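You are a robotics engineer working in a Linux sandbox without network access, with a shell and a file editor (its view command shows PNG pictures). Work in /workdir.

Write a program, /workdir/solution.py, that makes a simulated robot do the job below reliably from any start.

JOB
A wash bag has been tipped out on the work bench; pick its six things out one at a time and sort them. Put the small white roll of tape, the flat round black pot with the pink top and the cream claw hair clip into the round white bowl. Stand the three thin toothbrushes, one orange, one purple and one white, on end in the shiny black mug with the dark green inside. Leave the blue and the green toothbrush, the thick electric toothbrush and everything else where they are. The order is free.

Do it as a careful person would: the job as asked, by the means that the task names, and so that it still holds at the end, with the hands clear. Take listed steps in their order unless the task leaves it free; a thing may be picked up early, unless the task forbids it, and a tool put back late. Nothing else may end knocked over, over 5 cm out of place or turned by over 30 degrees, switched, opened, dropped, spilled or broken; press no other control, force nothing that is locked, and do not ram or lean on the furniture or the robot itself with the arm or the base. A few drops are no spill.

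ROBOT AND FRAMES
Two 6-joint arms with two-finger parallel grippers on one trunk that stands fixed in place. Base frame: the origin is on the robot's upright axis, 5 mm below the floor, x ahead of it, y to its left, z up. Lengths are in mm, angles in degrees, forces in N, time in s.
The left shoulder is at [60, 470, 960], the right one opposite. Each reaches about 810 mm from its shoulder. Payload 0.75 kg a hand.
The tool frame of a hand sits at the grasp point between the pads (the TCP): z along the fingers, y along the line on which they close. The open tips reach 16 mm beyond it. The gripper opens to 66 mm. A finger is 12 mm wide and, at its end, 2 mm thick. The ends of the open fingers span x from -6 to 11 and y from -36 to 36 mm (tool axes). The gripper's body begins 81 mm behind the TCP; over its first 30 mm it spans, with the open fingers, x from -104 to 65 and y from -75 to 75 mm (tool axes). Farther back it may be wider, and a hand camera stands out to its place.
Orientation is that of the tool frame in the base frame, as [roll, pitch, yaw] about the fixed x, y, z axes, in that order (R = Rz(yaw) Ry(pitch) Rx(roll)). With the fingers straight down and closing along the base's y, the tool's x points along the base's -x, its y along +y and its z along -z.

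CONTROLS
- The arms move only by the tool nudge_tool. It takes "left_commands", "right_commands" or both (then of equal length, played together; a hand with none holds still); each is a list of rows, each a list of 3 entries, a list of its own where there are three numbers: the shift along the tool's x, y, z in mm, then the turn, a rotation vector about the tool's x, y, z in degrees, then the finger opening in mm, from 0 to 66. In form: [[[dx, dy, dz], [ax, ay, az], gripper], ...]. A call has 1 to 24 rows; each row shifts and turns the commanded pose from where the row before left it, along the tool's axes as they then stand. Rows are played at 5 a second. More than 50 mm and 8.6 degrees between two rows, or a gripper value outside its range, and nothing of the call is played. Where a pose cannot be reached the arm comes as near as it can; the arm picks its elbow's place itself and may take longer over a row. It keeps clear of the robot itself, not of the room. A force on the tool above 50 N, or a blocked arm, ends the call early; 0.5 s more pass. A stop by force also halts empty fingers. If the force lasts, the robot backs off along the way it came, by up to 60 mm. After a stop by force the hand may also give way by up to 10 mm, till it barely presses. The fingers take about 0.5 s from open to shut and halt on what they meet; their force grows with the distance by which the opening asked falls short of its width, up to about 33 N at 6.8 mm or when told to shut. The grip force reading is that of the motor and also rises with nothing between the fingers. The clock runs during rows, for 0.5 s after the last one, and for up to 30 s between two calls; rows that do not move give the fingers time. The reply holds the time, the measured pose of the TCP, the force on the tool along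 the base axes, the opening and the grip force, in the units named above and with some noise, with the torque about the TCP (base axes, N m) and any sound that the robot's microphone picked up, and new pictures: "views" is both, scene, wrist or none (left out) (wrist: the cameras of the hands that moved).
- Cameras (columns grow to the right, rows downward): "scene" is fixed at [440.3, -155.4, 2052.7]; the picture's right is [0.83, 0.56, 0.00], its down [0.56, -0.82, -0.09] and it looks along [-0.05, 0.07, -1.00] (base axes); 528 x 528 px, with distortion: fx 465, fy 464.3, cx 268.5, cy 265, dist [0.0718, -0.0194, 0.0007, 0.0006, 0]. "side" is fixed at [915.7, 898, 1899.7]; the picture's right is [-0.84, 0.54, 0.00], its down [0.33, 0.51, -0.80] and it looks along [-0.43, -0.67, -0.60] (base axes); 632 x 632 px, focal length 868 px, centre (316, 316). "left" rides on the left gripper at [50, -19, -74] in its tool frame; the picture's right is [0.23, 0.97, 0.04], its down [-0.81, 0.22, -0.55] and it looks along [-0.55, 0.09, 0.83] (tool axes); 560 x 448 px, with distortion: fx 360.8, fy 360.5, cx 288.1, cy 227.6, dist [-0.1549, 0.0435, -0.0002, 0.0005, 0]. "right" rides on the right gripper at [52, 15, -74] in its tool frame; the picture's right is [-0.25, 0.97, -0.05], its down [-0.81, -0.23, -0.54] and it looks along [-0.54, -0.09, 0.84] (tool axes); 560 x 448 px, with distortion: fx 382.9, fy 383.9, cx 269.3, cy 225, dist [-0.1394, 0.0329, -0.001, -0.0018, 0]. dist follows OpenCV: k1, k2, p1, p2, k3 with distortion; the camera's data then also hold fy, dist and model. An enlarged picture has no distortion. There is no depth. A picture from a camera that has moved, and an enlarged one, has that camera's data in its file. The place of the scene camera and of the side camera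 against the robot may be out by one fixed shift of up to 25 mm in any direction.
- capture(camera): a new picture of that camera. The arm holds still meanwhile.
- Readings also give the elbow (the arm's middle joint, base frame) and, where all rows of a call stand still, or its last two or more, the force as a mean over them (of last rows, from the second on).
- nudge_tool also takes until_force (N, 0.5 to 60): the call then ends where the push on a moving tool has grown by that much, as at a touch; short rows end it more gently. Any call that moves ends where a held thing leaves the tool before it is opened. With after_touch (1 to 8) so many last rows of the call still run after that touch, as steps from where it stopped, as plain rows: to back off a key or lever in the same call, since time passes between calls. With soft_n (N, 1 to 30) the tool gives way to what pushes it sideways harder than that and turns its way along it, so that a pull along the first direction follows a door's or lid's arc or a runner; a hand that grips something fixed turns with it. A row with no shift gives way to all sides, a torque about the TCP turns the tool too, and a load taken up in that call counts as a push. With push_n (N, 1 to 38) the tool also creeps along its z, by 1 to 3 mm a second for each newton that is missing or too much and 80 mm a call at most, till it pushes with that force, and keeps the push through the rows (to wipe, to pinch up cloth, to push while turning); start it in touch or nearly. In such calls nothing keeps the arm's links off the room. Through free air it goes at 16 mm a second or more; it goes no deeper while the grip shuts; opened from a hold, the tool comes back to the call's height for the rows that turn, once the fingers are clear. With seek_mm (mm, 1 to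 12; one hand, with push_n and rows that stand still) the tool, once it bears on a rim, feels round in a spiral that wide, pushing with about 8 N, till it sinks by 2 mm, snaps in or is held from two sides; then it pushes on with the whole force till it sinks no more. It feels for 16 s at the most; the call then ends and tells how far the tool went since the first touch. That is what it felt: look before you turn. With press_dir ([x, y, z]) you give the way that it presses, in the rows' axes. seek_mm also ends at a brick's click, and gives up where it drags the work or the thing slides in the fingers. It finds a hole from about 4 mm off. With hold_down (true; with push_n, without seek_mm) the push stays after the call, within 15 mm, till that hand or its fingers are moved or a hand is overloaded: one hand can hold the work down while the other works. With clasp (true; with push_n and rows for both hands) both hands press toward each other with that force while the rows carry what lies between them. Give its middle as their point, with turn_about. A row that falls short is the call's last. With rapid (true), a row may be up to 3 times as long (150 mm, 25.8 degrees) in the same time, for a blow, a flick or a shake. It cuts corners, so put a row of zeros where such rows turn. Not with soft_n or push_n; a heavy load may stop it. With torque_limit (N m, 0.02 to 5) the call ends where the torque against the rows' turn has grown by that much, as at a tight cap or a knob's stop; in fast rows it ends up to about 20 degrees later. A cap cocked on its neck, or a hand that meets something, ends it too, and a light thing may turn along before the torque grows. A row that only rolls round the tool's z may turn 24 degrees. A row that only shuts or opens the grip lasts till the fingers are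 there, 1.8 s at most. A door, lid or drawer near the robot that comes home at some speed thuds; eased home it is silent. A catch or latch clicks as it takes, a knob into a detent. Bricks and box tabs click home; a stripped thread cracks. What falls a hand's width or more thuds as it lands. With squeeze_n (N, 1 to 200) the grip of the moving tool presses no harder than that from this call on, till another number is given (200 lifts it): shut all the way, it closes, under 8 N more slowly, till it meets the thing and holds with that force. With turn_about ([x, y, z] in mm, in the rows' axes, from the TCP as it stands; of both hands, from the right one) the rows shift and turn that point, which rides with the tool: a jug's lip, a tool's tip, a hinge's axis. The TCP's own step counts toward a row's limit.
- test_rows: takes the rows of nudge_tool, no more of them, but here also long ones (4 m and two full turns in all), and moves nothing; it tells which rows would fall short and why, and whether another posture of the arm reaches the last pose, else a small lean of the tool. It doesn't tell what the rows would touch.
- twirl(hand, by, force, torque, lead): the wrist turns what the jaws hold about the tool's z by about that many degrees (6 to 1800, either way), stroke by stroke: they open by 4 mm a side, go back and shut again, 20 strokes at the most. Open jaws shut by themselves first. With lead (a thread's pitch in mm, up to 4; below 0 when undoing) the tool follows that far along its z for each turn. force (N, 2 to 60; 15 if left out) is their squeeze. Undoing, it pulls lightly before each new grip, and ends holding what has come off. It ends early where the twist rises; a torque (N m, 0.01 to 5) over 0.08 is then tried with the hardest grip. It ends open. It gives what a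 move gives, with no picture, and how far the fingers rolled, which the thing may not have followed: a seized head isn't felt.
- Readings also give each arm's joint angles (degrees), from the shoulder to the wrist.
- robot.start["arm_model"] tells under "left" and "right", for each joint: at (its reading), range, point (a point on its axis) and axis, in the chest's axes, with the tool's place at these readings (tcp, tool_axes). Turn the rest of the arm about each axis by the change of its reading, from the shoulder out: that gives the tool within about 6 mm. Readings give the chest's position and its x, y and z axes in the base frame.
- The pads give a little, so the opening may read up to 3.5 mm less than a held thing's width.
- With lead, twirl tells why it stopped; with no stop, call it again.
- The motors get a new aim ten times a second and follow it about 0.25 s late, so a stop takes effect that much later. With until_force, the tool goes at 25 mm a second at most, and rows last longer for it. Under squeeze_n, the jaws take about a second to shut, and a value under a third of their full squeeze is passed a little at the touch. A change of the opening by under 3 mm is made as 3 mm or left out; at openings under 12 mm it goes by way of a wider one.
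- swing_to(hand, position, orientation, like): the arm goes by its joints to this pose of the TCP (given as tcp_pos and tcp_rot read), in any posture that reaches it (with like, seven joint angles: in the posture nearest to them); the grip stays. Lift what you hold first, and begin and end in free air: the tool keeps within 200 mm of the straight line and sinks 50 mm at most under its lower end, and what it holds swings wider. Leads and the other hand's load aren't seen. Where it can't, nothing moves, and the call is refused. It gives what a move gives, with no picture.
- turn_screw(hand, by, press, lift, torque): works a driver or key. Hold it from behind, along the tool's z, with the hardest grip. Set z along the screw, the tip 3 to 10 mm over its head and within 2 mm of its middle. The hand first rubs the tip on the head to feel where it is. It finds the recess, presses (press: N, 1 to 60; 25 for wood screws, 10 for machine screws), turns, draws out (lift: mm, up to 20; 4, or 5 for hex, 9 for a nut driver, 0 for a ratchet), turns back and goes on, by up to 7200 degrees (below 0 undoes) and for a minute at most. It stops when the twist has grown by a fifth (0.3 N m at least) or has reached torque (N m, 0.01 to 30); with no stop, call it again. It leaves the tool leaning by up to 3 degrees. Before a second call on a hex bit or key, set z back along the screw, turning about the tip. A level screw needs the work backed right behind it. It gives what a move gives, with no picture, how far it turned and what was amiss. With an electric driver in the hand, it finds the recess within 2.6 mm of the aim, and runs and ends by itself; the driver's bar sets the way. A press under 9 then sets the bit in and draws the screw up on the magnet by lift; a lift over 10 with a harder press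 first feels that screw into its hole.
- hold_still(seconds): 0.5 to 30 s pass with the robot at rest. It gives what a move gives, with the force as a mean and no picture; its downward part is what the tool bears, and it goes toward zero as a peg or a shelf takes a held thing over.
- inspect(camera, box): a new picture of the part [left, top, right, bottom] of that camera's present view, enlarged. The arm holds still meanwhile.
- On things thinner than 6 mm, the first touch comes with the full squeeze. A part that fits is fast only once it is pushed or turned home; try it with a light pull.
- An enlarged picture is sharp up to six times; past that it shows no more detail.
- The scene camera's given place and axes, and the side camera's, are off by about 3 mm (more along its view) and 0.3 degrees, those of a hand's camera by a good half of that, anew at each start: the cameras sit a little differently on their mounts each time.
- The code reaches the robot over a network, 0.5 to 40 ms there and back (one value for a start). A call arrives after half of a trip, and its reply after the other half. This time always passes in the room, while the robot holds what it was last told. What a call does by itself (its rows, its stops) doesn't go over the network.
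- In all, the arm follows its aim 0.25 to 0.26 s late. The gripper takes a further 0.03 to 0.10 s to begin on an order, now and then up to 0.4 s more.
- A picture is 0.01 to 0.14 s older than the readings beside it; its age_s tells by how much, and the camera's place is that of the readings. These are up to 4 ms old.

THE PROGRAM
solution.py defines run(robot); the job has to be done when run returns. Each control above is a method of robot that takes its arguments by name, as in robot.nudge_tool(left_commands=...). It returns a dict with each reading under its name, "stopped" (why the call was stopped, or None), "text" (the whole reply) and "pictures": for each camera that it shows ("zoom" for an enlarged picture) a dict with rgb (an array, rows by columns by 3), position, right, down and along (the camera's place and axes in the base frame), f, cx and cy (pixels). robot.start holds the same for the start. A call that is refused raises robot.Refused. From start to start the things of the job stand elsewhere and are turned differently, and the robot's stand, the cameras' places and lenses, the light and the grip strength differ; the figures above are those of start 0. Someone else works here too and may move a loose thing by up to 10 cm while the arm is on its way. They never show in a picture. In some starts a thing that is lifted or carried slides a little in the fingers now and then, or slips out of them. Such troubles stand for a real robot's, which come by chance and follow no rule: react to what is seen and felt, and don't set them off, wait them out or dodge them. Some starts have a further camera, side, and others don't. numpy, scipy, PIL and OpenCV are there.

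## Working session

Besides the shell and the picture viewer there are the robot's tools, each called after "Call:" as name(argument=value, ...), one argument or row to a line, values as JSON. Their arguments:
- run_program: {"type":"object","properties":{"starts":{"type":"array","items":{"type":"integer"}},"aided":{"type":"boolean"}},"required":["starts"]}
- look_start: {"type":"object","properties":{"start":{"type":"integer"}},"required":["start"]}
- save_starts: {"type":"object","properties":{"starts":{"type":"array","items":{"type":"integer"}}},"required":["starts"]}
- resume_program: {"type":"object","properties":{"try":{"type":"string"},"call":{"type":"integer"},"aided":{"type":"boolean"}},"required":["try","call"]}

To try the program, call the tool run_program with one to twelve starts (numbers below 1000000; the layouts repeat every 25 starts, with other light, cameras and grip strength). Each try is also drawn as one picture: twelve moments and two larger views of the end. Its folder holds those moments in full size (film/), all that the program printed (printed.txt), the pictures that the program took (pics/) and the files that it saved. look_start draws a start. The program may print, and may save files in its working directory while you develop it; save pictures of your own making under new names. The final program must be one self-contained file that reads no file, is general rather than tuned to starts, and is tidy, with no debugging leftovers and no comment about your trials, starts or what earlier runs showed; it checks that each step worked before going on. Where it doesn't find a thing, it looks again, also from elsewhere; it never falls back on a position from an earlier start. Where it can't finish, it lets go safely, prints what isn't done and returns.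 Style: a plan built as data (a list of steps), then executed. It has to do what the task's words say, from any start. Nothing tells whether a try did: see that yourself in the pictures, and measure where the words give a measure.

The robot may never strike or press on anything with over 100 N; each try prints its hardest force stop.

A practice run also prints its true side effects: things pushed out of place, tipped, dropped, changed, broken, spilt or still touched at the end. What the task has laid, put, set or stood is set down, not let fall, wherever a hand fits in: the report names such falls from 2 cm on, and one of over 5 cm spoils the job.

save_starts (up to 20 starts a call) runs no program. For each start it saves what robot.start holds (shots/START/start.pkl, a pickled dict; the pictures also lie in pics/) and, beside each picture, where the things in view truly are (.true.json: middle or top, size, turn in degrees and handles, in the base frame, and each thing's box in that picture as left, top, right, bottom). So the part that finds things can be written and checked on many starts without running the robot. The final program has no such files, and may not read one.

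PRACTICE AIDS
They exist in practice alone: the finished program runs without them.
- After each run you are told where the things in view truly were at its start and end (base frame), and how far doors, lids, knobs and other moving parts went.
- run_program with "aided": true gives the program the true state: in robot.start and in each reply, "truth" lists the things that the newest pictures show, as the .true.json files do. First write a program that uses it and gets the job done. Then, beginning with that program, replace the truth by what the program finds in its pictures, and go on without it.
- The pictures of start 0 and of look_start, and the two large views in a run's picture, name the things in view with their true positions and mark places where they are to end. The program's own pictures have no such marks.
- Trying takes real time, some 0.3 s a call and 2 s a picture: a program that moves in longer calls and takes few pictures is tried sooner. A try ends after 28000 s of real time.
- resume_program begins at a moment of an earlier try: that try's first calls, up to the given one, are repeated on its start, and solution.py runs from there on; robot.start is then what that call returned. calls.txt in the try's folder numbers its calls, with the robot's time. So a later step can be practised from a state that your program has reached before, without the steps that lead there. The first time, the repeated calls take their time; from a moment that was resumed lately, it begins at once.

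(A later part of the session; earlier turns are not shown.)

Call:
run_program(
  starts=[0,1,2,3,4,5,7,8],
  aided=true,
)

```text
start 0: the program ran to its end; ended at 390 s after 338 calls; force stops 0; side effects: hair clip was let fall 2 cm into its place; picture: runs/008_start0/film.png
truly, at the start (base frame, mm): tape roll middle [516.0, -63.0, 925.0], turned 78.0 degrees; washing bowl middle [537.0, 234.0, 941.0], turned -5.0 degrees; gel pot middle [418.0, -39.0, 920.0], turned 81.0 degrees; hair clip middle [477.0, -240.0, 930.0], turned 162.0 degrees; toothbrush middle [566.0, -97.0, 919.0], turned 82.0 degrees; tooth mug middle [502.0, -413.0, 964.0], turned -167.0 degrees; toothbrush middle [595.0, -116.0, 919.0], turned -95.0 degrees; toothbrush middle [486.0, -77.0, 919.0], turned 84.0 degrees; cleaning cloth middle [521.0, 527.0, 914.0], its own corners [[613.0, 449.0, 914.0], [599.0, 614.0, 914.0], [434.0, 603.0, 914.0], [448.0, 438.0, 915.0]], 100% lying open; fifth hair clip jaw middle [483.0, -228.0, 930.0], turned to -0.0 degrees (shut 0.0, open 45.0); saline bottle cap middle [649.0, -193.0, 1014.0], turned -41.0 degrees; folded glasses middle [584.0, 710.0, 933.0], turned -105.0 degrees; saline bottle middle [649.0, -193.0, 965.0], turned -41.0 degrees
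truly, at the end (base frame, mm): tape roll middle [526.0, 220.0, 924.0], turned 38.0 degrees; washing bowl middle [538.0, 235.0, 941.0], turned -5.0 degrees; gel pot middle [552.0, 250.0, 933.0], turned 125.0 degrees; hair clip middle [514.0, 214.0, 952.0], turned 133.0 degrees; toothbrush middle [479.0, -418.0, 996.0], turned 169.0 degrees; tooth mug middle [502.0, -413.0, 964.0], turned -167.0 degrees; toothbrush middle [485.0, -388.0, 1001.0], turned 80.0 degrees; toothbrush middle [522.0, -400.0, 998.0], turned 0.0 degrees; cleaning cloth middle [521.0, 527.0, 914.0], its own corners [[613.0, 449.0, 914.0], [599.0, 614.0, 914.0], [434.0, 603.0, 914.0], [448.0, 438.0, 915.0]], 100% lying open; second monday morning lid middle [345.0, -813.0, 933.0], turned to -0.0 degrees (shut 0.0, open 115.0); second tuesday morning lid middle [344.0, -841.0, 933.0], turned to -0.0 degrees (shut 0.0, open 115.0); fifth hair clip jaw middle [525.0, 222.0, 952.0], turned to -0.0 degrees (shut 0.0, open 45.0); second wednesday morning lid middle [343.0, -869.0, 933.0], turned to -0.0 degrees (shut 0.0, open 115.0); pill crusher lever middle [657.0, -414.0, 1012.0], turned to -75.0 degrees (shut -75.0, open 0.0); second thursday morning lid middle [343.0, -897.0, 933.0], turned to -0.0 degrees (shut 0.0, open 115.0)
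truly, parts that move: fifth hair clip jaw turns from 0 (shut) to 45 (open) degrees: -0 at the start, -0 to 45 on the way, -0 at the end; second monday morning lid turns from 0 (shut) to 115 (open) degrees: -0 at the start, -0 to -0 on the way, -0 at the end; second tuesday morning lid turns from 0 (shut) to 115 (open) degrees: -0 at the start, -0 to -0 on the way, -0 at the end; second wednesday morning lid turns from 0 (shut) to 115 (open) degrees: -0 at the start, -0 to -0 on the way, -0 at the end; pill crusher lever turns from -75 (shut) to 0 (open) degrees: -75 at the start, -75 to -75 on the way, -75 at the end; second thursday morning lid turns from 0 (shut) to 115 (open) degrees: -0 at the start, -0 to -0 on the way, -0 at the end; battery tester slider slides from 0 (shut) to 15 (open) mm: -0 at the start, -0 to -0 on the way, -0 at the end
the tape is no longer where it was
not done: []

start 1: the program ran to its end; ended at 302 s after 211 calls; force stops 0; side effects: none; picture: runs/008_start1/film.png
truly, at the start (base frame, mm): tape roll middle [454.0, 71.0, 830.0], turned 99.0 degrees; washing bowl middle [384.0, 279.0, 845.0], turned 65.0 degrees; gel pot middle [344.0, -12.0, 825.0], turned 69.0 degrees; hair clip middle [348.0, -78.0, 835.0], turned 7.0 degrees; toothbrush middle [594.0, -14.0, 824.0], turned -2.0 degrees; tooth mug middle [504.0, -154.0, 865.0], turned 127.0 degrees; toothbrush middle [475.0, 68.0, 824.0], turned 95.0 degrees; toothbrush middle [428.0, 59.0, 824.0], turned 111.0 degrees; fifth hair clip jaw middle [347.0, -91.0, 835.0], turned to -0.0 degrees (shut 0.0, open 45.0); saline bottle cap middle [638.0, -94.0, 908.0], turned -64.0 degrees; battery tester middle [562.0, 78.0, 831.0], turned -80.0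 degrees; battery tester slider middle [585.0, 48.0, 844.0], slid to -0.0 (shut 0.0, open 13.0); saline bottle middle [638.0, -94.0, 865.0], turned -64.0 degrees; comb middle [534.0, 392.0, 819.0], turned -77.0 degrees; rechargeable battery middle [624.0, 220.0, 828.0], turned -84.0 degrees
truly, at the end (base frame, mm): tape roll middle [366.0, 286.0, 829.0], turned 34.0 degrees; washing bowl middle [385.0, 279.0, 845.0], turned 64.0 degrees; gel pot middle [404.0, 278.0, 837.0], turned -127.0 degrees; hair clip middle [365.0, 250.0, 848.0], turned 146.0 degrees; toothbrush middle [530.0, -144.0, 894.0], turned 53.0 degrees; tooth mug middle [507.0, -151.0, 865.0], turned 122.0 degrees; toothbrush middle [520.0, -137.0, 892.0], turned 57.0 degrees; toothbrush middle [485.0, -159.0, 893.0], turned -131.0 degrees; second monday morning lid middle [409.0, -604.0, 837.0], turned to -0.0 degrees (shut 0.0, open 115.0); second tuesday morning lid middle [413.0, -630.0, 837.0], turned to -0.0 degrees (shut 0.0, open 115.0); second wednesday morning lid middle [416.0, -656.0, 837.0], turned to -0.0 degrees (shut 0.0, open 115.0); cleaning cloth middle [377.0, 604.0, 820.0], its own corners [[469.0, 548.0, 820.0], [434.0, 691.0, 820.0], [289.0, 659.0, 820.0], [325.0, 515.0, 821.0]], 100% lying open; fifth hair clip jaw middle [373.0, 256.0, 858.0], turned to -0.0 degrees (shut 0.0, open 45.0); second thursday morning lid middle [420.0, -682.0, 837.0], turned to -0.0 degrees (shut 0.0, open 115.0); morning pill organiser middle [423.0, -681.0, 827.0], turned -82.0 degrees; second friday morning lid middle [423.0, -708.0, 837.0], turned to -0.0 degrees (shut 0.0, open 115.0)
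truly, parts that move: fifth hair clip jaw turns from 0 (shut) to 45 (open) degrees: -0 at the start, -0 to 45 on the way, -0 at the end; battery tester slider slides from 0 (shut) to 13 (open) mm: -0 at the start, -0 to -0 on the way, -0 at the end; second monday morning lid turns from 0 (shut) to 115 (open) degrees: -0 at the start, -0 to -0 on the way, -0 at the end; second tuesday morning lid turns from 0 (shut) to 115 (open) degrees: -0 at the start, -0 to -0 on the way, -0 at the end; second wednesday morning lid turns from 0 (shut) to 115 (open) degrees: -0 at the start, -0 to -0 on the way, -0 at the end; second thursday morning lid turns from 0 (shut) to 115 (open) degrees: -0 at the start, -0 to -0 on the way, -0 at the end; second friday morning lid turns from 0 (shut) to 115 (open) degrees: -0 at the start, -0 to -0 on the way, -0 at the end; second saturday morning lid turns from 0 (shut) to 115 (open) degrees: -0 at the start, -0 to -0 on the way, -0 at the end
not done: []

start 2: the program ran to its end; ended at 309 s after 250 calls; force stops 0; side effects: none; picture: runs/008_start2/film.png
truly, at the start (base frame, mm): tape roll middle [535.0, -143.0, 922.0], turned 88.0 degrees; washing bowl middle [527.0, 112.0, 934.0], turned -139.0 degrees; gel pot middle [431.0, -134.0, 913.0], turned -155.0 degrees; hair clip middle [401.0, -265.0, 924.0], turned -57.0 degrees; toothbrush middle [584.0, -176.0, 912.0], turned 90.0 degrees; tooth mug middle [536.0, -502.0, 957.0], turned 62.0 degrees; toothbrush middle [550.0, -169.0, 912.0], turned 88.0 degrees; toothbrush middle [510.0, -169.0, 912.0], turned 84.0 degrees; fifth hair clip jaw middle [389.0, -271.0, 923.0], turned to -0.0 degrees (shut 0.0, open 45.0); cleaning cloth middle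 [506.0, 445.0, 907.0], its own corners [[603.0, 373.0, 907.0], [578.0, 536.0, 907.0], [414.0, 515.0, 907.0], [439.0, 351.0, 908.0]], 100% lying open; folded glasses middle [558.0, 631.0, 926.0], turned -102.0 degrees
truly, at the end (base frame, mm): tape roll middle [539.0, 97.0, 916.0], turned 148.0 degrees; washing bowl middle [527.0, 112.0, 934.0], turned -139.0 degrees; gel pot middle [535.0, 102.0, 933.0], turned 53.0 degrees; hair clip middle [495.0, 114.0, 949.0], turned -98.0 degrees; toothbrush middle [562.0, -480.0, 993.0], turned -19.0 degrees; tooth mug middle [538.0, -487.0, 957.0], turned 62.0 degrees; toothbrush middle [520.0, -468.0, 993.0], turned 94.0 degrees; toothbrush middle [536.0, -467.0, 990.0], turned 92.0 degrees; cleaning cloth middle [506.0, 445.0, 907.0], its own corners [[603.0, 373.0, 907.0], [578.0, 536.0, 907.0], [414.0, 515.0, 907.0], [439.0, 351.0, 908.0]], 100% lying open
truly, parts that move: fifth hair clip jaw turns from 0 (shut) to 45 (open) degrees: -0 at the start, -0 to 45 on the way, -0 at the end; battery tester slider slides from 0 (shut) to 15 (open) mm: -0 at the start, -0 to -0 on the way, -0 at the end; pill crusher lever turns from -75 (shut) to 0 (open) degrees: -75 at the start, -75 to -75 on the way, -75 at the end; dental drawer slides from 0 (shut) to 348 (open) mm: 0 at the start, 0 to 0 on the way, 0 at the end
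not done: []

start 3: the program ran to its end; ended at 313 s after 276 calls; force stops 0; side effects: hair clip was let fall 2 cm into its place; picture: runs/008_start3/film.png
truly, at the start (base frame, mm): tape roll middle [495.0, -125.0, 909.0], turned 73.0 degrees; washing bowl middle [507.0, 187.0, 928.0], turned 87.0 degrees; gel pot middle [377.0, -69.0, 905.0], turned 162.0 degrees; hair clip middle [382.0, -295.0, 916.0], turned 91.0 degrees; toothbrush middle [552.0, -282.0, 903.0], turned 92.0 degrees; tooth mug middle [475.0, -427.0, 947.0], turned -29.0 degrees; toothbrush middle [518.0, -162.0, 903.0], turned 84.0 degrees; toothbrush middle [470.0, -157.0, 903.0], turned 82.0 degrees; fifth hair clip jaw middle [398.0, -297.0, 916.0], turned to -0.0 degrees (shut 0.0, open 45.0); cleaning cloth middle [483.0, 448.0, 898.0], its own corners [[576.0, 375.0, 898.0], [556.0, 536.0, 898.0], [395.0, 519.0, 898.0], [415.0, 358.0, 899.0]], 100% lying open; folded glasses middle [538.0, 629.0, 916.0], turned -103.0 degrees; saline bottle cap middle [691.0, -262.0, 995.0], turned -146.0 degrees; battery tester slider middle [636.0, -170.0, 925.0], slid to -0.0 (shut 0.0, open 14.0); pill crusher lever middle [674.0, -423.0, 995.0], turned to -75.0 degrees (shut -75.0, open 0.0); battery tester middle [630.0, -130.0, 911.0], turned -107.0 degrees
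truly, at the end (base frame, mm): tape roll middle [508.0, 212.0, 908.0], turned -174.0 degrees; washing bowl middle [508.0, 187.0, 928.0], turned 87.0 degrees; gel pot middle [504.0, 166.0, 917.0], turned 173.0 degrees; hair clip middle [508.0, 221.0, 937.0], turned 4.0 degrees; toothbrush middle [459.0, -448.0, 983.0], turned -119.0 degrees; tooth mug middle [475.0, -428.0, 947.0], turned -29.0 degrees; toothbrush middle [500.0, -421.0, 983.0], turned -27.0 degrees; toothbrush middle [476.0, -451.0, 979.0], turned -111.0 degrees; cleaning cloth middle [483.0, 448.0, 898.0], its own corners [[576.0, 375.0, 898.0], [556.0, 536.0, 898.0], [395.0, 519.0, 898.0], [415.0, 358.0, 899.0]], 100% lying open; folded glasses middle [538.0, 629.0, 916.0], turned -103.0 degrees; fifth hair clip jaw middle [507.0, 206.0, 937.0], turned to -0.0 degrees (shut 0.0, open 45.0); second monday morning lid middle [364.0, -872.0, 916.0], turned to -0.0 degrees (shut 0.0, open 115.0); tablet middle [600.0, -631.0, 902.0], turned -109.0 degrees; tablet middle [589.0, -663.0, 902.0], turned -109.0 degrees; tablet middle [611.0, -598.0, 902.0], turned -109.0 degrees
truly, parts that move: fifth hair clip jaw turns from 0 (shut) to 45 (open) degrees: -0 at the start, -0 to 43.4 on the way, -0 at the end; battery tester slider slides from 0 (shut) to 14 (open) mm: -0 at the start, -0 to -0 on the way, -0 at the end; pill crusher lever turns from -75 (shut) to 0 (open) degrees: -75 at the start, -75 to -75 on the way, -75 at the end; second monday morning lid turns from 0 (shut) to 115 (open) degrees: -0 at the start, -0 to -0 on the way, -0 at the end; nebuliser power switch turns from -11 (shut) to 11 (open) degrees: -11 at the start, -11 to -11 on the way, -11 at the end
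not done: []

start 4: the program ran to its end; ended at 266 s after 192 calls; force stops 0; side effects: none; picture: runs/008_start4/film.png
truly, at the start (base frame, mm): tape roll middle [435.0, -23.0, 849.0], turned 84.0 degrees; washing bowl middle [422.0, 193.0, 864.0], turned -24.0 degrees; gel pot middle [349.0, 20.0, 842.0], turned -164.0 degrees; hair clip middle [375.0, -202.0, 852.0], turned -162.0 degrees; toothbrush middle [492.0, -89.0, 840.0], turned 79.0 degrees; tooth mug middle [452.0, -303.0, 881.0], turned 176.0 degrees; toothbrush middle [449.0, -42.0, 840.0], turned 84.0 degrees; toothbrush middle [414.0, -51.0, 840.0], turned 85.0 degrees; fifth hair clip jaw middle [373.0, -188.0, 852.0], turned to -0.0 degrees (shut 0.0, open 45.0); saline bottle cap middle [580.0, -182.0, 938.0], turned -154.0 degrees; saline bottle middle [580.0, -182.0, 887.0], turned -154.0 degrees; rechargeable battery middle [568.0, 118.0, 843.0], turned -82.0 degrees; rechargeable battery middle [594.0, 121.0, 843.0], turned -82.0 degrees; battery tray middle [606.0, 123.0, 840.0], turned -82.0 degrees; rechargeable battery middle [620.0, 125.0, 843.0], turned -82.0 degrees; pill crusher lever middle [649.0, -351.0, 926.0], turned to -75.0 degrees (shut -75.0, open 0.0)
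truly, at the end (base frame, mm): tape roll middle [409.0, 179.0, 845.0], turned -37.0 degrees; washing bowl middle [422.0, 197.0, 864.0], turned -23.0 degrees; gel pot middle [424.0, 216.0, 854.0], turned -46.0 degrees; hair clip middle [398.0, 177.0, 881.0], turned -121.0 degrees; toothbrush middle [456.0, -287.0, 916.0], turned 85.0 degrees; tooth mug middle [447.0, -299.0, 881.0], turned 175.0 degrees; toothbrush middle [445.0, -274.0, 912.0], turned 57.0 degrees; toothbrush middle [429.0, -309.0, 910.0], turned -138.0 degrees; second monday morning lid middle [279.0, -718.0, 852.0], turned to -0.0 degrees (shut 0.0, open 115.0); cleaning cloth middle [446.0, 520.0, 836.0], its own corners [[530.0, 448.0, 836.0], [518.0, 600.0, 836.0], [366.0, 590.0, 835.0], [378.0, 438.0, 836.0]], 100% lying open; second tuesday morning lid middle [279.0, -743.0, 852.0], turned to -0.0 degrees (shut 0.0, open 115.0); second wednesday morning lid middle [278.0, -769.0, 852.0], turned to -0.0 degrees (shut 0.0, open 115.0); tablet middle [492.0, -529.0, 839.0], turned -139.0 degrees; second thursday morning lid middle [277.0, -795.0, 852.0], turned to -0.0 degrees (shut 0.0, open 115.0); tablet middle [514.0, -554.0, 839.0], turned -139.0 degrees; tablet middle [516.0, -507.0, 839.0], turned -139.0 degrees
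truly, parts that move: fifth hair clip jaw turns from 0 (shut) to 45 (open) degrees: -0 at the start, -0 to 43.7 on the way, -0 at the end; pill crusher lever turns from -75 (shut) to 0 (open) degrees: -75 at the start, -75 to -75 on the way, -75 at the end; battery tester slider slides from 0 (shut) to 14 (open) mm: -0 at the start, -0 to -0 on the way, -0 at the end; second monday morning lid turns from 0 (shut) to 115 (open) degrees: -0 at the start, -0 to -0 on the way, -0 at the end; second tuesday morning lid turns from 0 (shut) to 115 (open) degrees: -0 at the start, -0 to -0 on the way, -0 at the end; second wednesday morning lid turns from 0 (shut) to 115 (open) degrees: -0 at the start, -0 to -0 on the way, -0 at the end; second thursday morning lid turns from 0 (shut) to 115 (open) degrees: -0 at the start, -0 to -0 on the way, -0 at the end
not done: []

start 5: the program ran to its end; ended at 286 s after 356 calls; force stops 0; side effects: toothbrush was dropped, not set down; picture: runs/008_start5/film.png
truly, at the start (base frame, mm): tape roll middle [494.0, 108.0, 923.0], turned 91.0 degrees; washing bowl middle [400.0, 295.0, 938.0], turned -10.0 degrees; gel pot middle [383.0, 149.0, 914.0], turned 155.0 degrees; hair clip middle [424.0, -20.0, 926.0], turned -58.0 degrees; toothbrush middle [573.0, 97.0, 913.0], turned -100.0 degrees; tooth mug middle [519.0, -221.0, 958.0], turned -124.0 degrees; toothbrush middle [513.0, 86.0, 913.0], turned 87.0 degrees; toothbrush middle [478.0, 82.0, 913.0], turned 91.0 degrees; second monday morning lid middle [408.0, -658.0, 926.0], turned to -0.0 degrees (shut 0.0, open 115.0); second tuesday morning lid middle [411.0, -686.0, 926.0], turned to -0.0 degrees (shut 0.0, open 115.0); second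 wednesday morning lid middle [413.0, -713.0, 926.0], turned to -0.0 degrees (shut 0.0, open 115.0); second thursday morning lid middle [415.0, -741.0, 926.0], turned to -0.0 degrees (shut 0.0, open 115.0); fifth hair clip jaw middle [409.0, -26.0, 926.0], turned to -0.0 degrees (shut 0.0, open 45.0); morning pill organiser middle [418.0, -741.0, 915.0], turned -85.0 degrees; second friday morning lid middle [417.0, -768.0, 926.0], turned to -0.0 degrees (shut 0.0, open 115.0); tablet middle [617.0, -444.0, 912.0], turned -85.0 degrees
truly, at the end (base frame, mm): tape roll middle [466.0, 111.0, 914.0], turned 135.0 degrees; washing bowl middle [400.0, 295.0, 938.0], turned -10.0 degrees; gel pot middle [383.0, 149.0, 914.0], turned 155.0 degrees; hair clip middle [424.0, -20.0, 926.0], turned -58.0 degrees; toothbrush middle [521.0, -243.0, 993.0], turned -53.0 degrees; tooth mug middle [520.0, -220.0, 958.0], turned -124.0 degrees; toothbrush middle [542.0, -245.0, 992.0], turned -6.0 degrees; toothbrush middle [538.0, -204.0, 994.0], turned 52.0 degrees; second monday morning lid middle [408.0, -658.0, 926.0], turned to -0.0 degrees (shut 0.0, open 115.0); second tuesday morning lid middle [411.0, -686.0, 926.0], turned to -0.0 degrees (shut 0.0, open 115.0); second wednesday morning lid middle [413.0, -713.0, 926.0], turned to -0.0 degrees (shut 0.0, open 115.0); second thursday morning lid middle [415.0, -741.0, 926.0], turned to -0.0 degrees (shut 0.0, open 115.0); morning pill organiser middle [418.0, -741.0, 915.0], turned -85.0 degrees; comb middle [614.0, 508.0, 907.0], turned -86.0 degrees; tablet middle [617.0, -444.0, 912.0], turned -85.0 degrees; tablet middle [614.0, -409.0, 912.0], turned -85.0 degrees
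truly, parts that move: second monday morning lid turns from 0 (shut) to 115 (open) degrees: -0 at the start, -0 to -0 on the way, -0 at the end; second tuesday morning lid turns from 0 (shut) to 115 (open) degrees: -0 at the start, -0 to -0 on the way, -0 at the end; second wednesday morning lid turns from 0 (shut) to 115 (open) degrees: -0 at the start, -0 to -0 on the way, -0 at the end; second thursday morning lid turns from 0 (shut) to 115 (open) degrees: -0 at the start, -0 to -0 on the way, -0 at the end; fifth hair clip jaw turns from 0 (shut) to 45 (open) degrees: -0 at the start, -0 to -0 on the way, -0 at the end; second friday morning lid turns from 0 (shut) to 115 (open) degrees: -0 at the start, -0 to -0 on the way, -0 at the end; second saturday morning lid turns from 0 (shut) to 115 (open) degrees: -0 at the start, -0 to -0 on the way, -0 at the end; pill crusher lever turns from -75 (shut) to 0 (open) degrees: -75 at the start, -75 to -75 on the way, -75 at the end
the bowl is not in sight
the bowl is not in sight
the bowl is not in sight
the bowl is not in sight
the bowl is not in sight
the bowl is not in sight
the bowl is not in sight
the bowl is not in sight
the bowl is not in sight
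the bowl is not in sight
the bowl is not in sight
the bowl is not in sight
the bowl is not in sight
the bowl is not in sight
the bowl is not in sight
the right arm stopped: stopped in row 6 (right hand): the held thing left the tool; the commanded pose is now the measured one
the right arm stopped: stopped in row 6 (right hand): the held thing left the tool; the commanded pose is now the measured one
the white toothbrush is not in the fingers (opening 5 mm)
the white toothbrush is not in sight
the white toothbrush is not in sight
the white toothbrush is not in sight
not done: ['tape', 'pot', 'clip', 'white toothbrush']

start 7: the program ran to its end; ended at 303 s after 375 calls; force stops 0; side effects: none; picture: runs/008_start7/film.png
truly, at the start (base frame, mm): tape roll middle [470.0, -87.0, 904.0], turned 93.0 degrees; washing bowl middle [398.0, 242.0, 918.0], turned -116.0 degrees; gel pot middle [341.0, -36.0, 895.0], turned 164.0 degrees; hair clip middle [371.0, -209.0, 906.0], turned 88.0 degrees; toothbrush middle [542.0, -88.0, 894.0], turned 113.0 degrees; tooth mug middle [530.0, -423.0, 938.0], turned 180.0 degrees; toothbrush middle [487.0, -109.0, 894.0], turned 94.0 degrees; toothbrush middle [455.0, -116.0, 894.0], turned 91.0 degrees; fifth hair clip jaw middle [386.0, -211.0, 906.0], turned to -0.0 degrees (shut 0.0, open 45.0); cleaning cloth middle [392.0, 485.0, 889.0], its own corners [[492.0, 423.0, 889.0], [455.0, 580.0, 889.0], [296.0, 545.0, 889.0], [334.0, 387.0, 890.0]], 100% lying open; water jug middle [568.0, 505.0, 949.0], turned 53.0 degrees; folded glasses middle [426.0, 671.0, 907.0], turned -97.0 degrees; saline bottle cap middle [638.0, -265.0, 1000.0], turned -42.0 degrees; scarf ring middle [581.0, 629.0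, 894.0], turned 93.0 degrees; comb middle [566.0, 282.0, 888.0], turned -120.0 degrees; saline bottle middle [639.0, -265.0, 946.0], turned -42.0 degrees
truly, at the end (base frame, mm): tape roll middle [398.0, 217.0, 899.0], turned -13.0 degrees; washing bowl middle [396.0, 239.0, 918.0], turned -116.0 degrees; gel pot middle [396.0, 258.0, 909.0], turned -7.0 degrees; hair clip middle [371.0, 214.0, 922.0], turned 143.0 degrees; toothbrush middle [552.0, -424.0, 971.0], turned -4.0 degrees; tooth mug middle [532.0, -423.0, 938.0], turned -180.0 degrees; toothbrush middle [484.0, -110.0, 894.0], turned 94.0 degrees; toothbrush middle [464.0, -114.0, 894.0], turned 90.0 degrees; cleaning cloth middle [392.0, 485.0, 889.0], its own corners [[492.0, 423.0, 889.0], [455.0, 580.0, 889.0], [296.0, 545.0, 889.0], [334.0, 387.0, 890.0]], 100% lying open; fifth hair clip jaw middle [373.0, 222.0, 934.0], turned to -0.0 degrees (shut 0.0, open 45.0); folded glasses middle [426.0, 671.0, 907.0], turned -97.0 degrees; water jug middle [568.0, 505.0, 949.0], turned 53.0 degrees; second monday morning lid middle [421.0, -838.0, 908.0], turned to -0.0 degrees (shut 0.0, open 115.0); scarf ring middle [581.0, 629.0, 894.0], turned 93.0 degrees; comb middle [566.0, 282.0, 888.0], turned -120.0 degrees; second tuesday morning lid middle [424.0, -866.0, 908.0], turned to -0.0 degrees (shut 0.0, open 115.0)
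truly, parts that move: fifth hair clip jaw turns from 0 (shut) to 45 (open) degrees: -0 at the start, -0 to 45 on the way, -0 at the end; second monday morning lid turns from 0 (shut) to 115 (open) degrees: -0 at the start, -0 to -0 on the way, -0 at the end; second tuesday morning lid turns from 0 (shut) to 115 (open) degrees: -0 at the start, -0 to -0 on the way, -0 at the end; pill crusher lever turns from -75 (shut) to 0 (open) degrees: -75 at the start, -75 to -75 on the way, -75 at the end; battery tester slider slides from 0 (shut) to 14 (open) mm: -0 at the start, -0 to -0 on the way, -0 at the end
the clip is no longer where it was
no safe way to bring the orange toothbrush to the mug
no safe way to bring the orange toothbrush to the mug
no safe way to bring the orange toothbrush to the mug
no safe way to bring the orange toothbrush to the mug
no safe way to bring the orange toothbrush to the mug
no safe way to bring the purple toothbrush to the mug
no safe way to bring the purple toothbrush to the mug
no safe way to bring the purple toothbrush to the mug
no safe way to bring the purple toothbrush to the mug
no safe way to bring the purple toothbrush to the mug
not done: ['orange toothbrush', 'purple toothbrush']

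start 8: the program ran to its end; ended at 365 s after 306 calls; force stops 0; side effects: none; picture: runs/008_start8/film.png
truly, at the start (base frame, mm): tape roll middle [534.0, 38.0, 840.0], turned 96.0 degrees; washing bowl middle [484.0, 309.0, 853.0], turned 76.0 degrees; gel pot middle [421.0, 3.0, 832.0], turned -179.0 degrees; hair clip middle [478.0, -77.0, 843.0], turned -149.0 degrees; toothbrush middle [580.0, 63.0, 830.0], turned 102.0 degrees; tooth mug middle [587.0, -181.0, 871.0], turned -60.0 degrees; toothbrush middle [546.0, 19.0, 830.0], turned 101.0 degrees; toothbrush middle [518.0, 14.0, 830.0], turned 100.0 degrees; fifth hair clip jaw middle [473.0, -64.0, 842.0], turned to -0.0 degrees (shut 0.0, open 45.0)
truly, at the end (base frame, mm): tape roll middle [463.0, 309.0, 835.0], turned -20.0 degrees; washing bowl middle [485.0, 309.0, 853.0], turned 76.0 degrees; gel pot middle [505.0, 309.0, 844.0], turned -97.0 degrees; hair clip middle [465.0, 297.0, 862.0], turned -79.0 degrees; toothbrush middle [608.0, -168.0, 907.0], turned 27.0 degrees; tooth mug middle [587.0, -182.0, 871.0], turned -60.0 degrees; toothbrush middle [580.0, -200.0, 903.0], turned -81.0 degrees; toothbrush middle [602.0, -197.0, 903.0], turned -15.0 degrees; cleaning cloth middle [437.0, 563.0, 826.0], its own corners [[532.0, 510.0, 826.0], [491.0, 653.0, 826.0], [346.0, 614.0, 826.0], [388.0, 470.0, 827.0]], 100% lying open; fifth hair clip jaw middle [451.0, 296.0, 862.0], turned to -0.0 degrees (shut 0.0, open 45.0); second monday morning lid middle [520.0, -657.0, 843.0], turned to -0.0 degrees (shut 0.0, open 115.0); second tuesday morning lid middle [525.0, -683.0, 843.0], turned to -0.0 degrees (shut 0.0, open 115.0); second wednesday morning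 lid middle [529.0, -708.0, 843.0], turned to -0.0 degrees (shut 0.0, open 115.0)
truly, parts that move: fifth hair clip jaw turns from 0 (shut) to 45 (open) degrees: -0 at the start, -0 to 36 on the way, -0 at the end; second monday morning lid turns from 0 (shut) to 115 (open) degrees: -0 at the start, -0 to -0 on the way, -0 at the end; second tuesday morning lid turns from 0 (shut) to 115 (open) degrees: -0 at the start, -0 to -0 on the way, -0 at the end; pill crusher lever turns from -75 (shut) to 0 (open) degrees: -75 at the start, -75 to -75 on the way, -75 at the end; dental drawer slides from 0 (shut) to 315 (open) mm: 0 at the start, 0 to 0 on the way, 0 at the end; battery tester slider slides from 0 (shut) to 13 (open) mm: -0 at the start, -0 to -0 on the way, -0 at the end; tablet drawer slides from 0 (shut) to 315 (open) mm: 0 at the start, 0 to 0 on the way, 0 at the end; second wednesday morning lid turns from 0 (shut) to 115 (open) degrees: -0 at the start, -0 to -0 on the way, -0 at the end
the clip is no longer where it was
not done: []
```

```bash
cd /workdir && wc -l dev/p*.py dev/debug.py && cat dev/p1_base.py dev/p2_view.py
```

```text
  175 dev/p1_base.py
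  126 dev/p2_view.py
  213 dev/p3_things.py
  137 dev/p4_calib.py
   96 dev/p5_arm.py
  210 dev/p6_plan.py
  187 dev/p7_job.py
   50 dev/debug.py
 1194 total
from dataclasses import dataclass, replace

import cv2
import numpy as np
from scipy.ndimage import map_coordinates, maximum
from scipy.optimize import least_squares, minimize
from scipy.spatial.transform import Rotation

# ------------------------------------------------------------------ geometry
# Poses are 4x4 matrices in mm; most helpers also take stacks of them.

X, Y, Z = np.eye(3)


def pose(position=(0, 0, 0), rotation=np.eye(3)):
    position, rotation = np.asarray(position, float), np.asarray(rotation, float)
    out = np.zeros(np.broadcast_shapes(position.shape[:-1], rotation.shape[:-2]) + (4, 4))
    out[..., :3, :3], out[..., :3, 3], out[..., 3, 3] = rotation, position, 1
    return out


def turn(axis, degrees):
    """Pure rotation(s) about a unit axis."""
    vectors = np.multiply.outer(np.radians(degrees), axis)
    matrices = Rotation.from_rotvec(vectors.reshape(-1, 3)).as_matrix()
    return pose(rotation=matrices.reshape(vectors.shape + (3,)))


def apply(frame, points):
    return points @ np.swapaxes(frame[..., :3, :3], -1, -2) + frame[..., None, :3, 3]


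def difference(new, old):
    """Shift (mm) and rotation vector (rad) from one pose to another, in base axes."""
    rotation = Rotation.from_matrix(new[..., :3, :3] @ np.swapaxes(old[..., :3, :3], -1, -2))
    return np.concatenate([new[..., :3, 3] - old[..., :3, 3], rotation.as_rotvec()], axis=-1)


def displaced(frame, change):
    return pose(frame[:3, 3] + change[:3], Rotation.from_rotvec(change[3:]).as_matrix() @ frame[:3, :3])


def combinations(*values):
    """Every combination of the given values, as one flat array per argument."""
    return [grid.ravel() for grid in np.meshgrid(*values, indexing='ij')]


def ramp(value, zero, one):
    return np.clip((value - zero) / (one - zero), 0, 1)


def climb(score, steps):
    """The offsets near zero at which a score is highest, searched with the given first steps."""
    simplex = np.vstack([np.zeros(len(steps)), np.eye(len(steps))])
    options = {'initial_simplex': simplex, 'xatol': 0.05, 'fatol': np.inf, 'maxfev': 300}
    return minimize(lambda x: -score(x * steps), simplex[0], method='Nelder-Mead', options=options).x * steps


def circle(radius, z=0.0, count=48):
    angle = np.linspace(0, 2 * np.pi, count, endpoint=False)
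    return np.c_[radius * np.cos(angle), radius * np.sin(angle), np.full(count, z)]


# ---------------------------------------------------------------- kinematics
# Joints (degrees): waist, shoulder, elbow, forearm roll, wrist pitch, wrist roll.

SHOULDERS = {'left': np.array([60.0, 470, 960]), 'right': np.array([60.0, -470, 960])}
UPPER_ARM, FOREARM, HAND, UPPER_ARM_BEND = 305.85, 300.0, 199.7, 11.23
PAD = np.array([2.4, 0, 12])  # where the fingertips pinch, in the tool frame
JOINT_AXES = (Z, Y, Y, Z, Y, Z)
LINK_LENGTHS = (0, UPPER_ARM, FOREARM, 0, HAND, 0)
JOINT_LOW = np.array([-100, -60, 38, -120, 15, -168])
JOINT_HIGH = np.array([100, 66, 160, 120, 118, 168])


def link_frames(shoulder, joints):
    """The frame at the far end of each link; the last is the tool's."""
    angles = np.asarray(joints, float) + [0, UPPER_ARM_BEND, -UPPER_ARM_BEND, 0, 0, 0]
    frames = [pose(shoulder)]
    for i, (axis, length) in enumerate(zip(JOINT_AXES, LINK_LENGTHS)):
        frames.append(frames[-1] @ turn(axis, angles[..., i]) @ pose(length * Z))
    return frames[1:]


def forward(shoulder, joints):
    return link_frames(shoulder, joints)[-1]


def inverse(shoulder, tool):
    """Joints for tool pose(s), elbow up and wrist bent forward; NaN where out of reach."""
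    wrist = tool[..., :3, 3] - HAND * tool[..., :3, 2] - shoulder
    span = np.linalg.norm(wrist, axis=-1)
    with np.errstate(invalid='ignore'):
        rise = np.arccos((UPPER_ARM ** 2 + span ** 2 - FOREARM ** 2) / (2 * UPPER_ARM * span))
        fold = np.arccos((span ** 2 - UPPER_ARM ** 2 - FOREARM ** 2) / (2 * UPPER_ARM * FOREARM))
    waist = np.degrees(np.arctan2(wrist[..., 1], wrist[..., 0]))
    lean = np.degrees(np.arctan2(np.hypot(wrist[..., 0], wrist[..., 1]), wrist[..., 2]) - rise)
    forearm = turn(Z, waist) @ turn(Y, np.nan_to_num(lean + np.degrees(fold)))
    rest = np.swapaxes(forearm, -1, -2) @ tool
    return np.stack([waist, lean - UPPER_ARM_BEND, np.degrees(fold) + UPPER_ARM_BEND,
                     np.degrees(np.arctan2(rest[..., 1, 2], rest[..., 0, 2])),
                     np.degrees(np.arccos(np.clip(rest[..., 2, 2], -1, 1))),
                     np.degrees(np.arctan2(rest[..., 2, 1], -rest[..., 2, 0]))], axis=-1)


def shifted(joints, shift):
    """Joints that shift the pads.

    The elbow sticks and would make the shoulder reverse, so it stays nearly still and the tool is
    allowed to nod a little instead.
    """
    def pads(angles):
        return forward(np.zeros(3), angles) @ pose(PAD)

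    target = pose(shift) @ pads(joints)
    weights = np.array([1, 1, 1, 5, 5, 5])
    reluctance = np.diag([0.003, 0.003, 0.5, 0.003, 0.003, 0.003])
    result = np.array(joints, float)
    for _ in range(5):
        slope = 100 * difference(pads(result + np.eye(6) / 100), pads(result)) * weights
        miss = np.r_[difference(target, pads(result)) * weights, reluctance @ (joints - result)]
        result += np.linalg.lstsq(np.vstack([slope.T, reluctance]), miss, rcond=None)[0]
    return result


# ------------------------------------------------------------------- cameras

WORK_AREA = ((190, -660), (790, 540))
EDGE_RANGE = (200, 420)
LEVEL_RANGE = (800, 940)


@dataclass
class Picture:
    """A picture with its lens data and its camera's pose (x right, y down, z along the view)."""
    data: dict
    frame: np.ndarray
    hidden: np.ndarray = None

    @classmethod
    def of(cls, data):
        axes = Rotation.from_matrix(np.array([data['right'], data['down'], data['along']]).T)
        return cls(data, pose(data['position'], axes.as_matrix()))

    @property
    def eye(self):
        return self.frame[:3, 3]

    def project(self, points):
        local = (points - self.eye).astype(np.float32) @ self.frame[:3, :3].astype(np.float32)
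        depth = np.maximum(local[..., 2], 1)
        x, y = local[..., 0] / depth, local[..., 1] / depth
        r2 = np.minimum(x * x + y * y, 1.8)
        if self.data.get('dist') is not None:
            k1, k2, p1, p2, k3 = map(float, self.data['dist'])
            gain = 1 + r2 * (k1 + r2 * (k2 + r2 * k3))
            x, y = (x * gain + 2 * p1 * x * y + p2 * (r2 + 2 * x * x),
                    y * gain + 2 * p2 * x * y + p1 * (r2 + 2 * y * y))
        pixels = np.stack([self.data['cx'] - 0.5 + self.data['f'] * x,
                           self.data['cy'] - 0.5 + self.data.get('fy', self.data['f']) * y], axis=-1)
        return pixels.astype(np.float32)

    def cells(self, points):
        """Fractional row and column at which points in space appear."""
        return self.project(points)[..., ::-1]

    def colours_at(self, points):
        """Colours at a 2-D array of points, and which of the points are in view."""
        pixels, rgb = self.project(points), self.data['rgb']
        column, row = pixels[..., 0], pixels[..., 1]
        seen = (column >= 0) & (row >= 0) & (column <= rgb.shape[1] - 1) & (row <= rgb.shape[0] - 1)
        if self.hidden is not None:
            seen &= cv2.remap(self.hidden, pixels, None, cv2.INTER_NEAREST) == 0
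        return cv2.remap(rgb, pixels, None, cv2.INTER_LINEAR, borderMode=cv2.BORDER_REPLICATE), seen



def blur(image, sigma):
    """Gaussian blur; wide ones are done on a shrunken copy."""
    image = np.asarray(image, np.float32)
    shrink = int(sigma // 3)
    if shrink < 2:
        return cv2.GaussianBlur(image, (0, 0), sigma)
    small = cv2.resize(image, None, fx=1 / shrink, fy=1 / shrink, interpolation=cv2.INTER_AREA)
    return cv2.resize(cv2.GaussianBlur(small, (0, 0), sigma / shrink), image.shape[1::-1])


def local_mean(image, mask, sigma):
    """Blur that takes in the masked cells only; it fades to zero far from them."""
    weight = mask.astype(np.float32).reshape(mask.shape + (1,) * (image.ndim - 2))
    return blur(image * weight, sigma) / np.maximum(blur(mask, sigma).reshape(weight.shape), 0.02)


def shrunk(mask, cells):
    kernel = cv2.getStructuringElement(cv2.MORPH_ELLIPSE, (2 * cells + 1,) * 2)
    return cv2.erode(mask.astype(np.uint8), kernel) > 0


def grown(mask, cells):
    return ~shrunk(~mask, cells)


def paint(canvas, corners, value):
    """Fill the convex hull of some (row, column) points."""
    hull = cv2.convexHull(np.round(corners.reshape(-1, 2)[:, ::-1].clip(-2000, 3000) * 16).astype(np.int32))
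    cv2.fillConvexPoly(canvas, hull, value, shift=4)


class TopView:
    """Pictures from one eye laid flat on the bench top: rows run along x, columns along y."""

    def __init__(self, pictures, level, area, cell=1.0):
        self.eye, self.level, self.cell = pictures[0].eye, level, cell
        self.corner = np.array(area[0], float)
        x, y = np.meshgrid(*(np.arange(low, high, cell) for low, high in zip(*area)), indexing='ij')
        self.points = np.stack([x, y, np.full(x.shape, level)], axis=-1)
        self.logs = np.zeros(self.points.shape, np.float32)
        self.seen = np.zeros(x.shape, bool)
        for picture in pictures:
            colours, seen = picture.colours_at(self.points)
            logs = np.log(colours.astype(np.float32) + 8)
            shared = seen & self.seen
            if shared.sum() > 100:
                logs += np.median((self.logs - logs)[shared], axis=0)
            np.copyto(self.logs, logs, where=seen[..., None])
            self.seen |= seen

    def cells(self, points):
        """Fractional row and column at which points in space appear."""
        stretch = (self.eye[2] - self.level) / np.maximum(self.eye[2] - points[..., 2:], 1)
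        return (self.eye[:2] + (points[..., :2] - self.eye[:2]) * stretch - self.corner) / self.cell

    def point(self, cell, height):
        """The point at a height above the bench that appears at a cell."""
        flat = self.corner + np.asarray(cell) * self.cell
        return np.r_[flat + (self.eye[:2] - flat) * height / (self.eye[2] - self.level), self.level + height]

    def sample(self, layer, points):
        """A layer's values where the points appear; zero outside the view."""
        return map_coordinates(layer, np.moveaxis(self.cells(points), -1, 0), np.float32, order=1)

    def grain(self, wood, size=1):
        """The wood's pattern at a scale of some cells, with the light and the contrast evened out."""
        light = self.logs.mean(axis=-1)
        band = (local_mean(light, wood, 0.9 * size) - local_mean(light, wood, 3.5 * size)) * wood
        return band / np.sqrt(local_mean(band ** 2, wood, 10 * size) + 0.004 ** 2)


class BenchView(TopView):
    """A top view in which the bench, its bare wood and the colours of the things are told apart.

    Colours are taken relative to the wood nearby, which cancels the light's tint and strength.
    """

    def __init__(self, pictures, level, area):
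        super().__init__(pictures, level, area)
        logs = local_mean(self.logs, self.seen, 0.7)
        rough = blur(np.abs(logs - local_mean(logs, self.seen, 2)).max(axis=-1) * self.seen, 1.5)
        tone = logs @ np.array([[1, -1, 0], [0, 1, -1], [1 / 3] * 3], np.float32).T
        likely = self.seen & (self.points[..., 0] > EDGE_RANGE[1]) & (np.abs(self.points[..., 1]) < 500)
        smooth = self.seen & (rough < 0.015 + 2.5 * np.median(rough[likely]))
        tone -= np.median(tone[likely][::7], axis=0)
        self.bench = self.beyond_edge(ramp(self.unlike_wood(tone), 2.0, 1.0))
        for tolerance, reach in ((1.4, 60), (1.0, 25)):
            wood = smooth & self.bench & (self.unlike_wood(tone) < tolerance)
            tone -= local_mean(tone, shrunk(wood, 2), reach)
        self.wood = smooth & self.bench & (self.unlike_wood(tone) < 1.2)
        red, yellow, light = np.moveaxis(tone, -1, 0)
        warmth, hue = 0.55 * red + 0.83 * yellow, 0.83 * red - 0.55 * yellow
        colours = {
            'white': ramp(warmth, -0.08, -0.24) * ramp(warmth, -0.85, -0.65) * ramp(np.abs(hue), 0.3, 0.18)
            * ramp(light, -0.3, 0.0),
            'bristle': ramp(red, -0.05, -0.17) * ramp(yellow, -0.05, -0.2),
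            'cream': ramp(red, -0.02, -0.11) * ramp(yellow, 0.15, 0.0) * ramp(warmth, -0.6, -0.4)
            * ramp(light, -0.3, 0.0),
            'orange': ramp(red, 0.03, 0.14) * ramp(yellow, 0.08, 0.28) * ramp(light, -0.9, -0.6),
            'purple': ramp(yellow, -0.15, -0.5) * ramp(hue, 0.1, 0.3) * ramp(red, 0.6, 0.4),
            'pink': ramp(red, 0.35, 0.7) * ramp(yellow, -0.15, -0.4),
            'yellow': ramp(yellow, 0.1, 0.25) * ramp(red, -0.35, -0.2),
            'dark': ramp(light, -0.4, -0.9) * ramp(warmth, 0.1, -0.05) * ramp(yellow, -0.8, -0.6),
            'grey': ramp(light, 0.25, -0.05) * ramp(red, -0.5, -0.35) * ramp(warmth, 0.0, -0.1),
        }
        self.colours = {name: layer * self.seen for name, layer in colours.items()}
        self.ground = np.max([self.unlike_wood(tone) < 1.5, ~self.bench, colours['orange'], colours['purple']], axis=0)
        self.grains = {cell: self.grain(self.wood, cell) for cell in (1, 2)}

    @staticmethod
    def unlike_wood(tone):
        """About one at the limit of what grain and shadows do to the wood's tone."""
        spread = np.array([[0.5, 0.87, 0], [0.87, -0.5, 0], [0, 0, 1]]) / [[0.14], [0.065], [0.75]]
        return np.linalg.norm(tone @ spread.T.astype(np.float32), axis=-1)

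    def beyond_edge(self, woody):
        """The cells beyond the straight line that best parts the floor from the wood."""
        woody, inner = blur(woody, 3), shrunk(self.seen, 8)
        step = np.gradient(woody, axis=0) * inner
        offset, slope = combinations(np.arange(*EDGE_RANGE, 2), np.arange(-0.35, 0.35, 0.005))
        y = np.arange(-600, 600, 20)
        lines = np.stack(np.broadcast_arrays(offset[:, None] + slope[:, None] * y, y, self.level), axis=-1)
        best = self.sample(step, lines).sum(axis=1).argmax()
        return self.points[..., 0] > offset[best] + slope[best] * self.points[..., 1]
```

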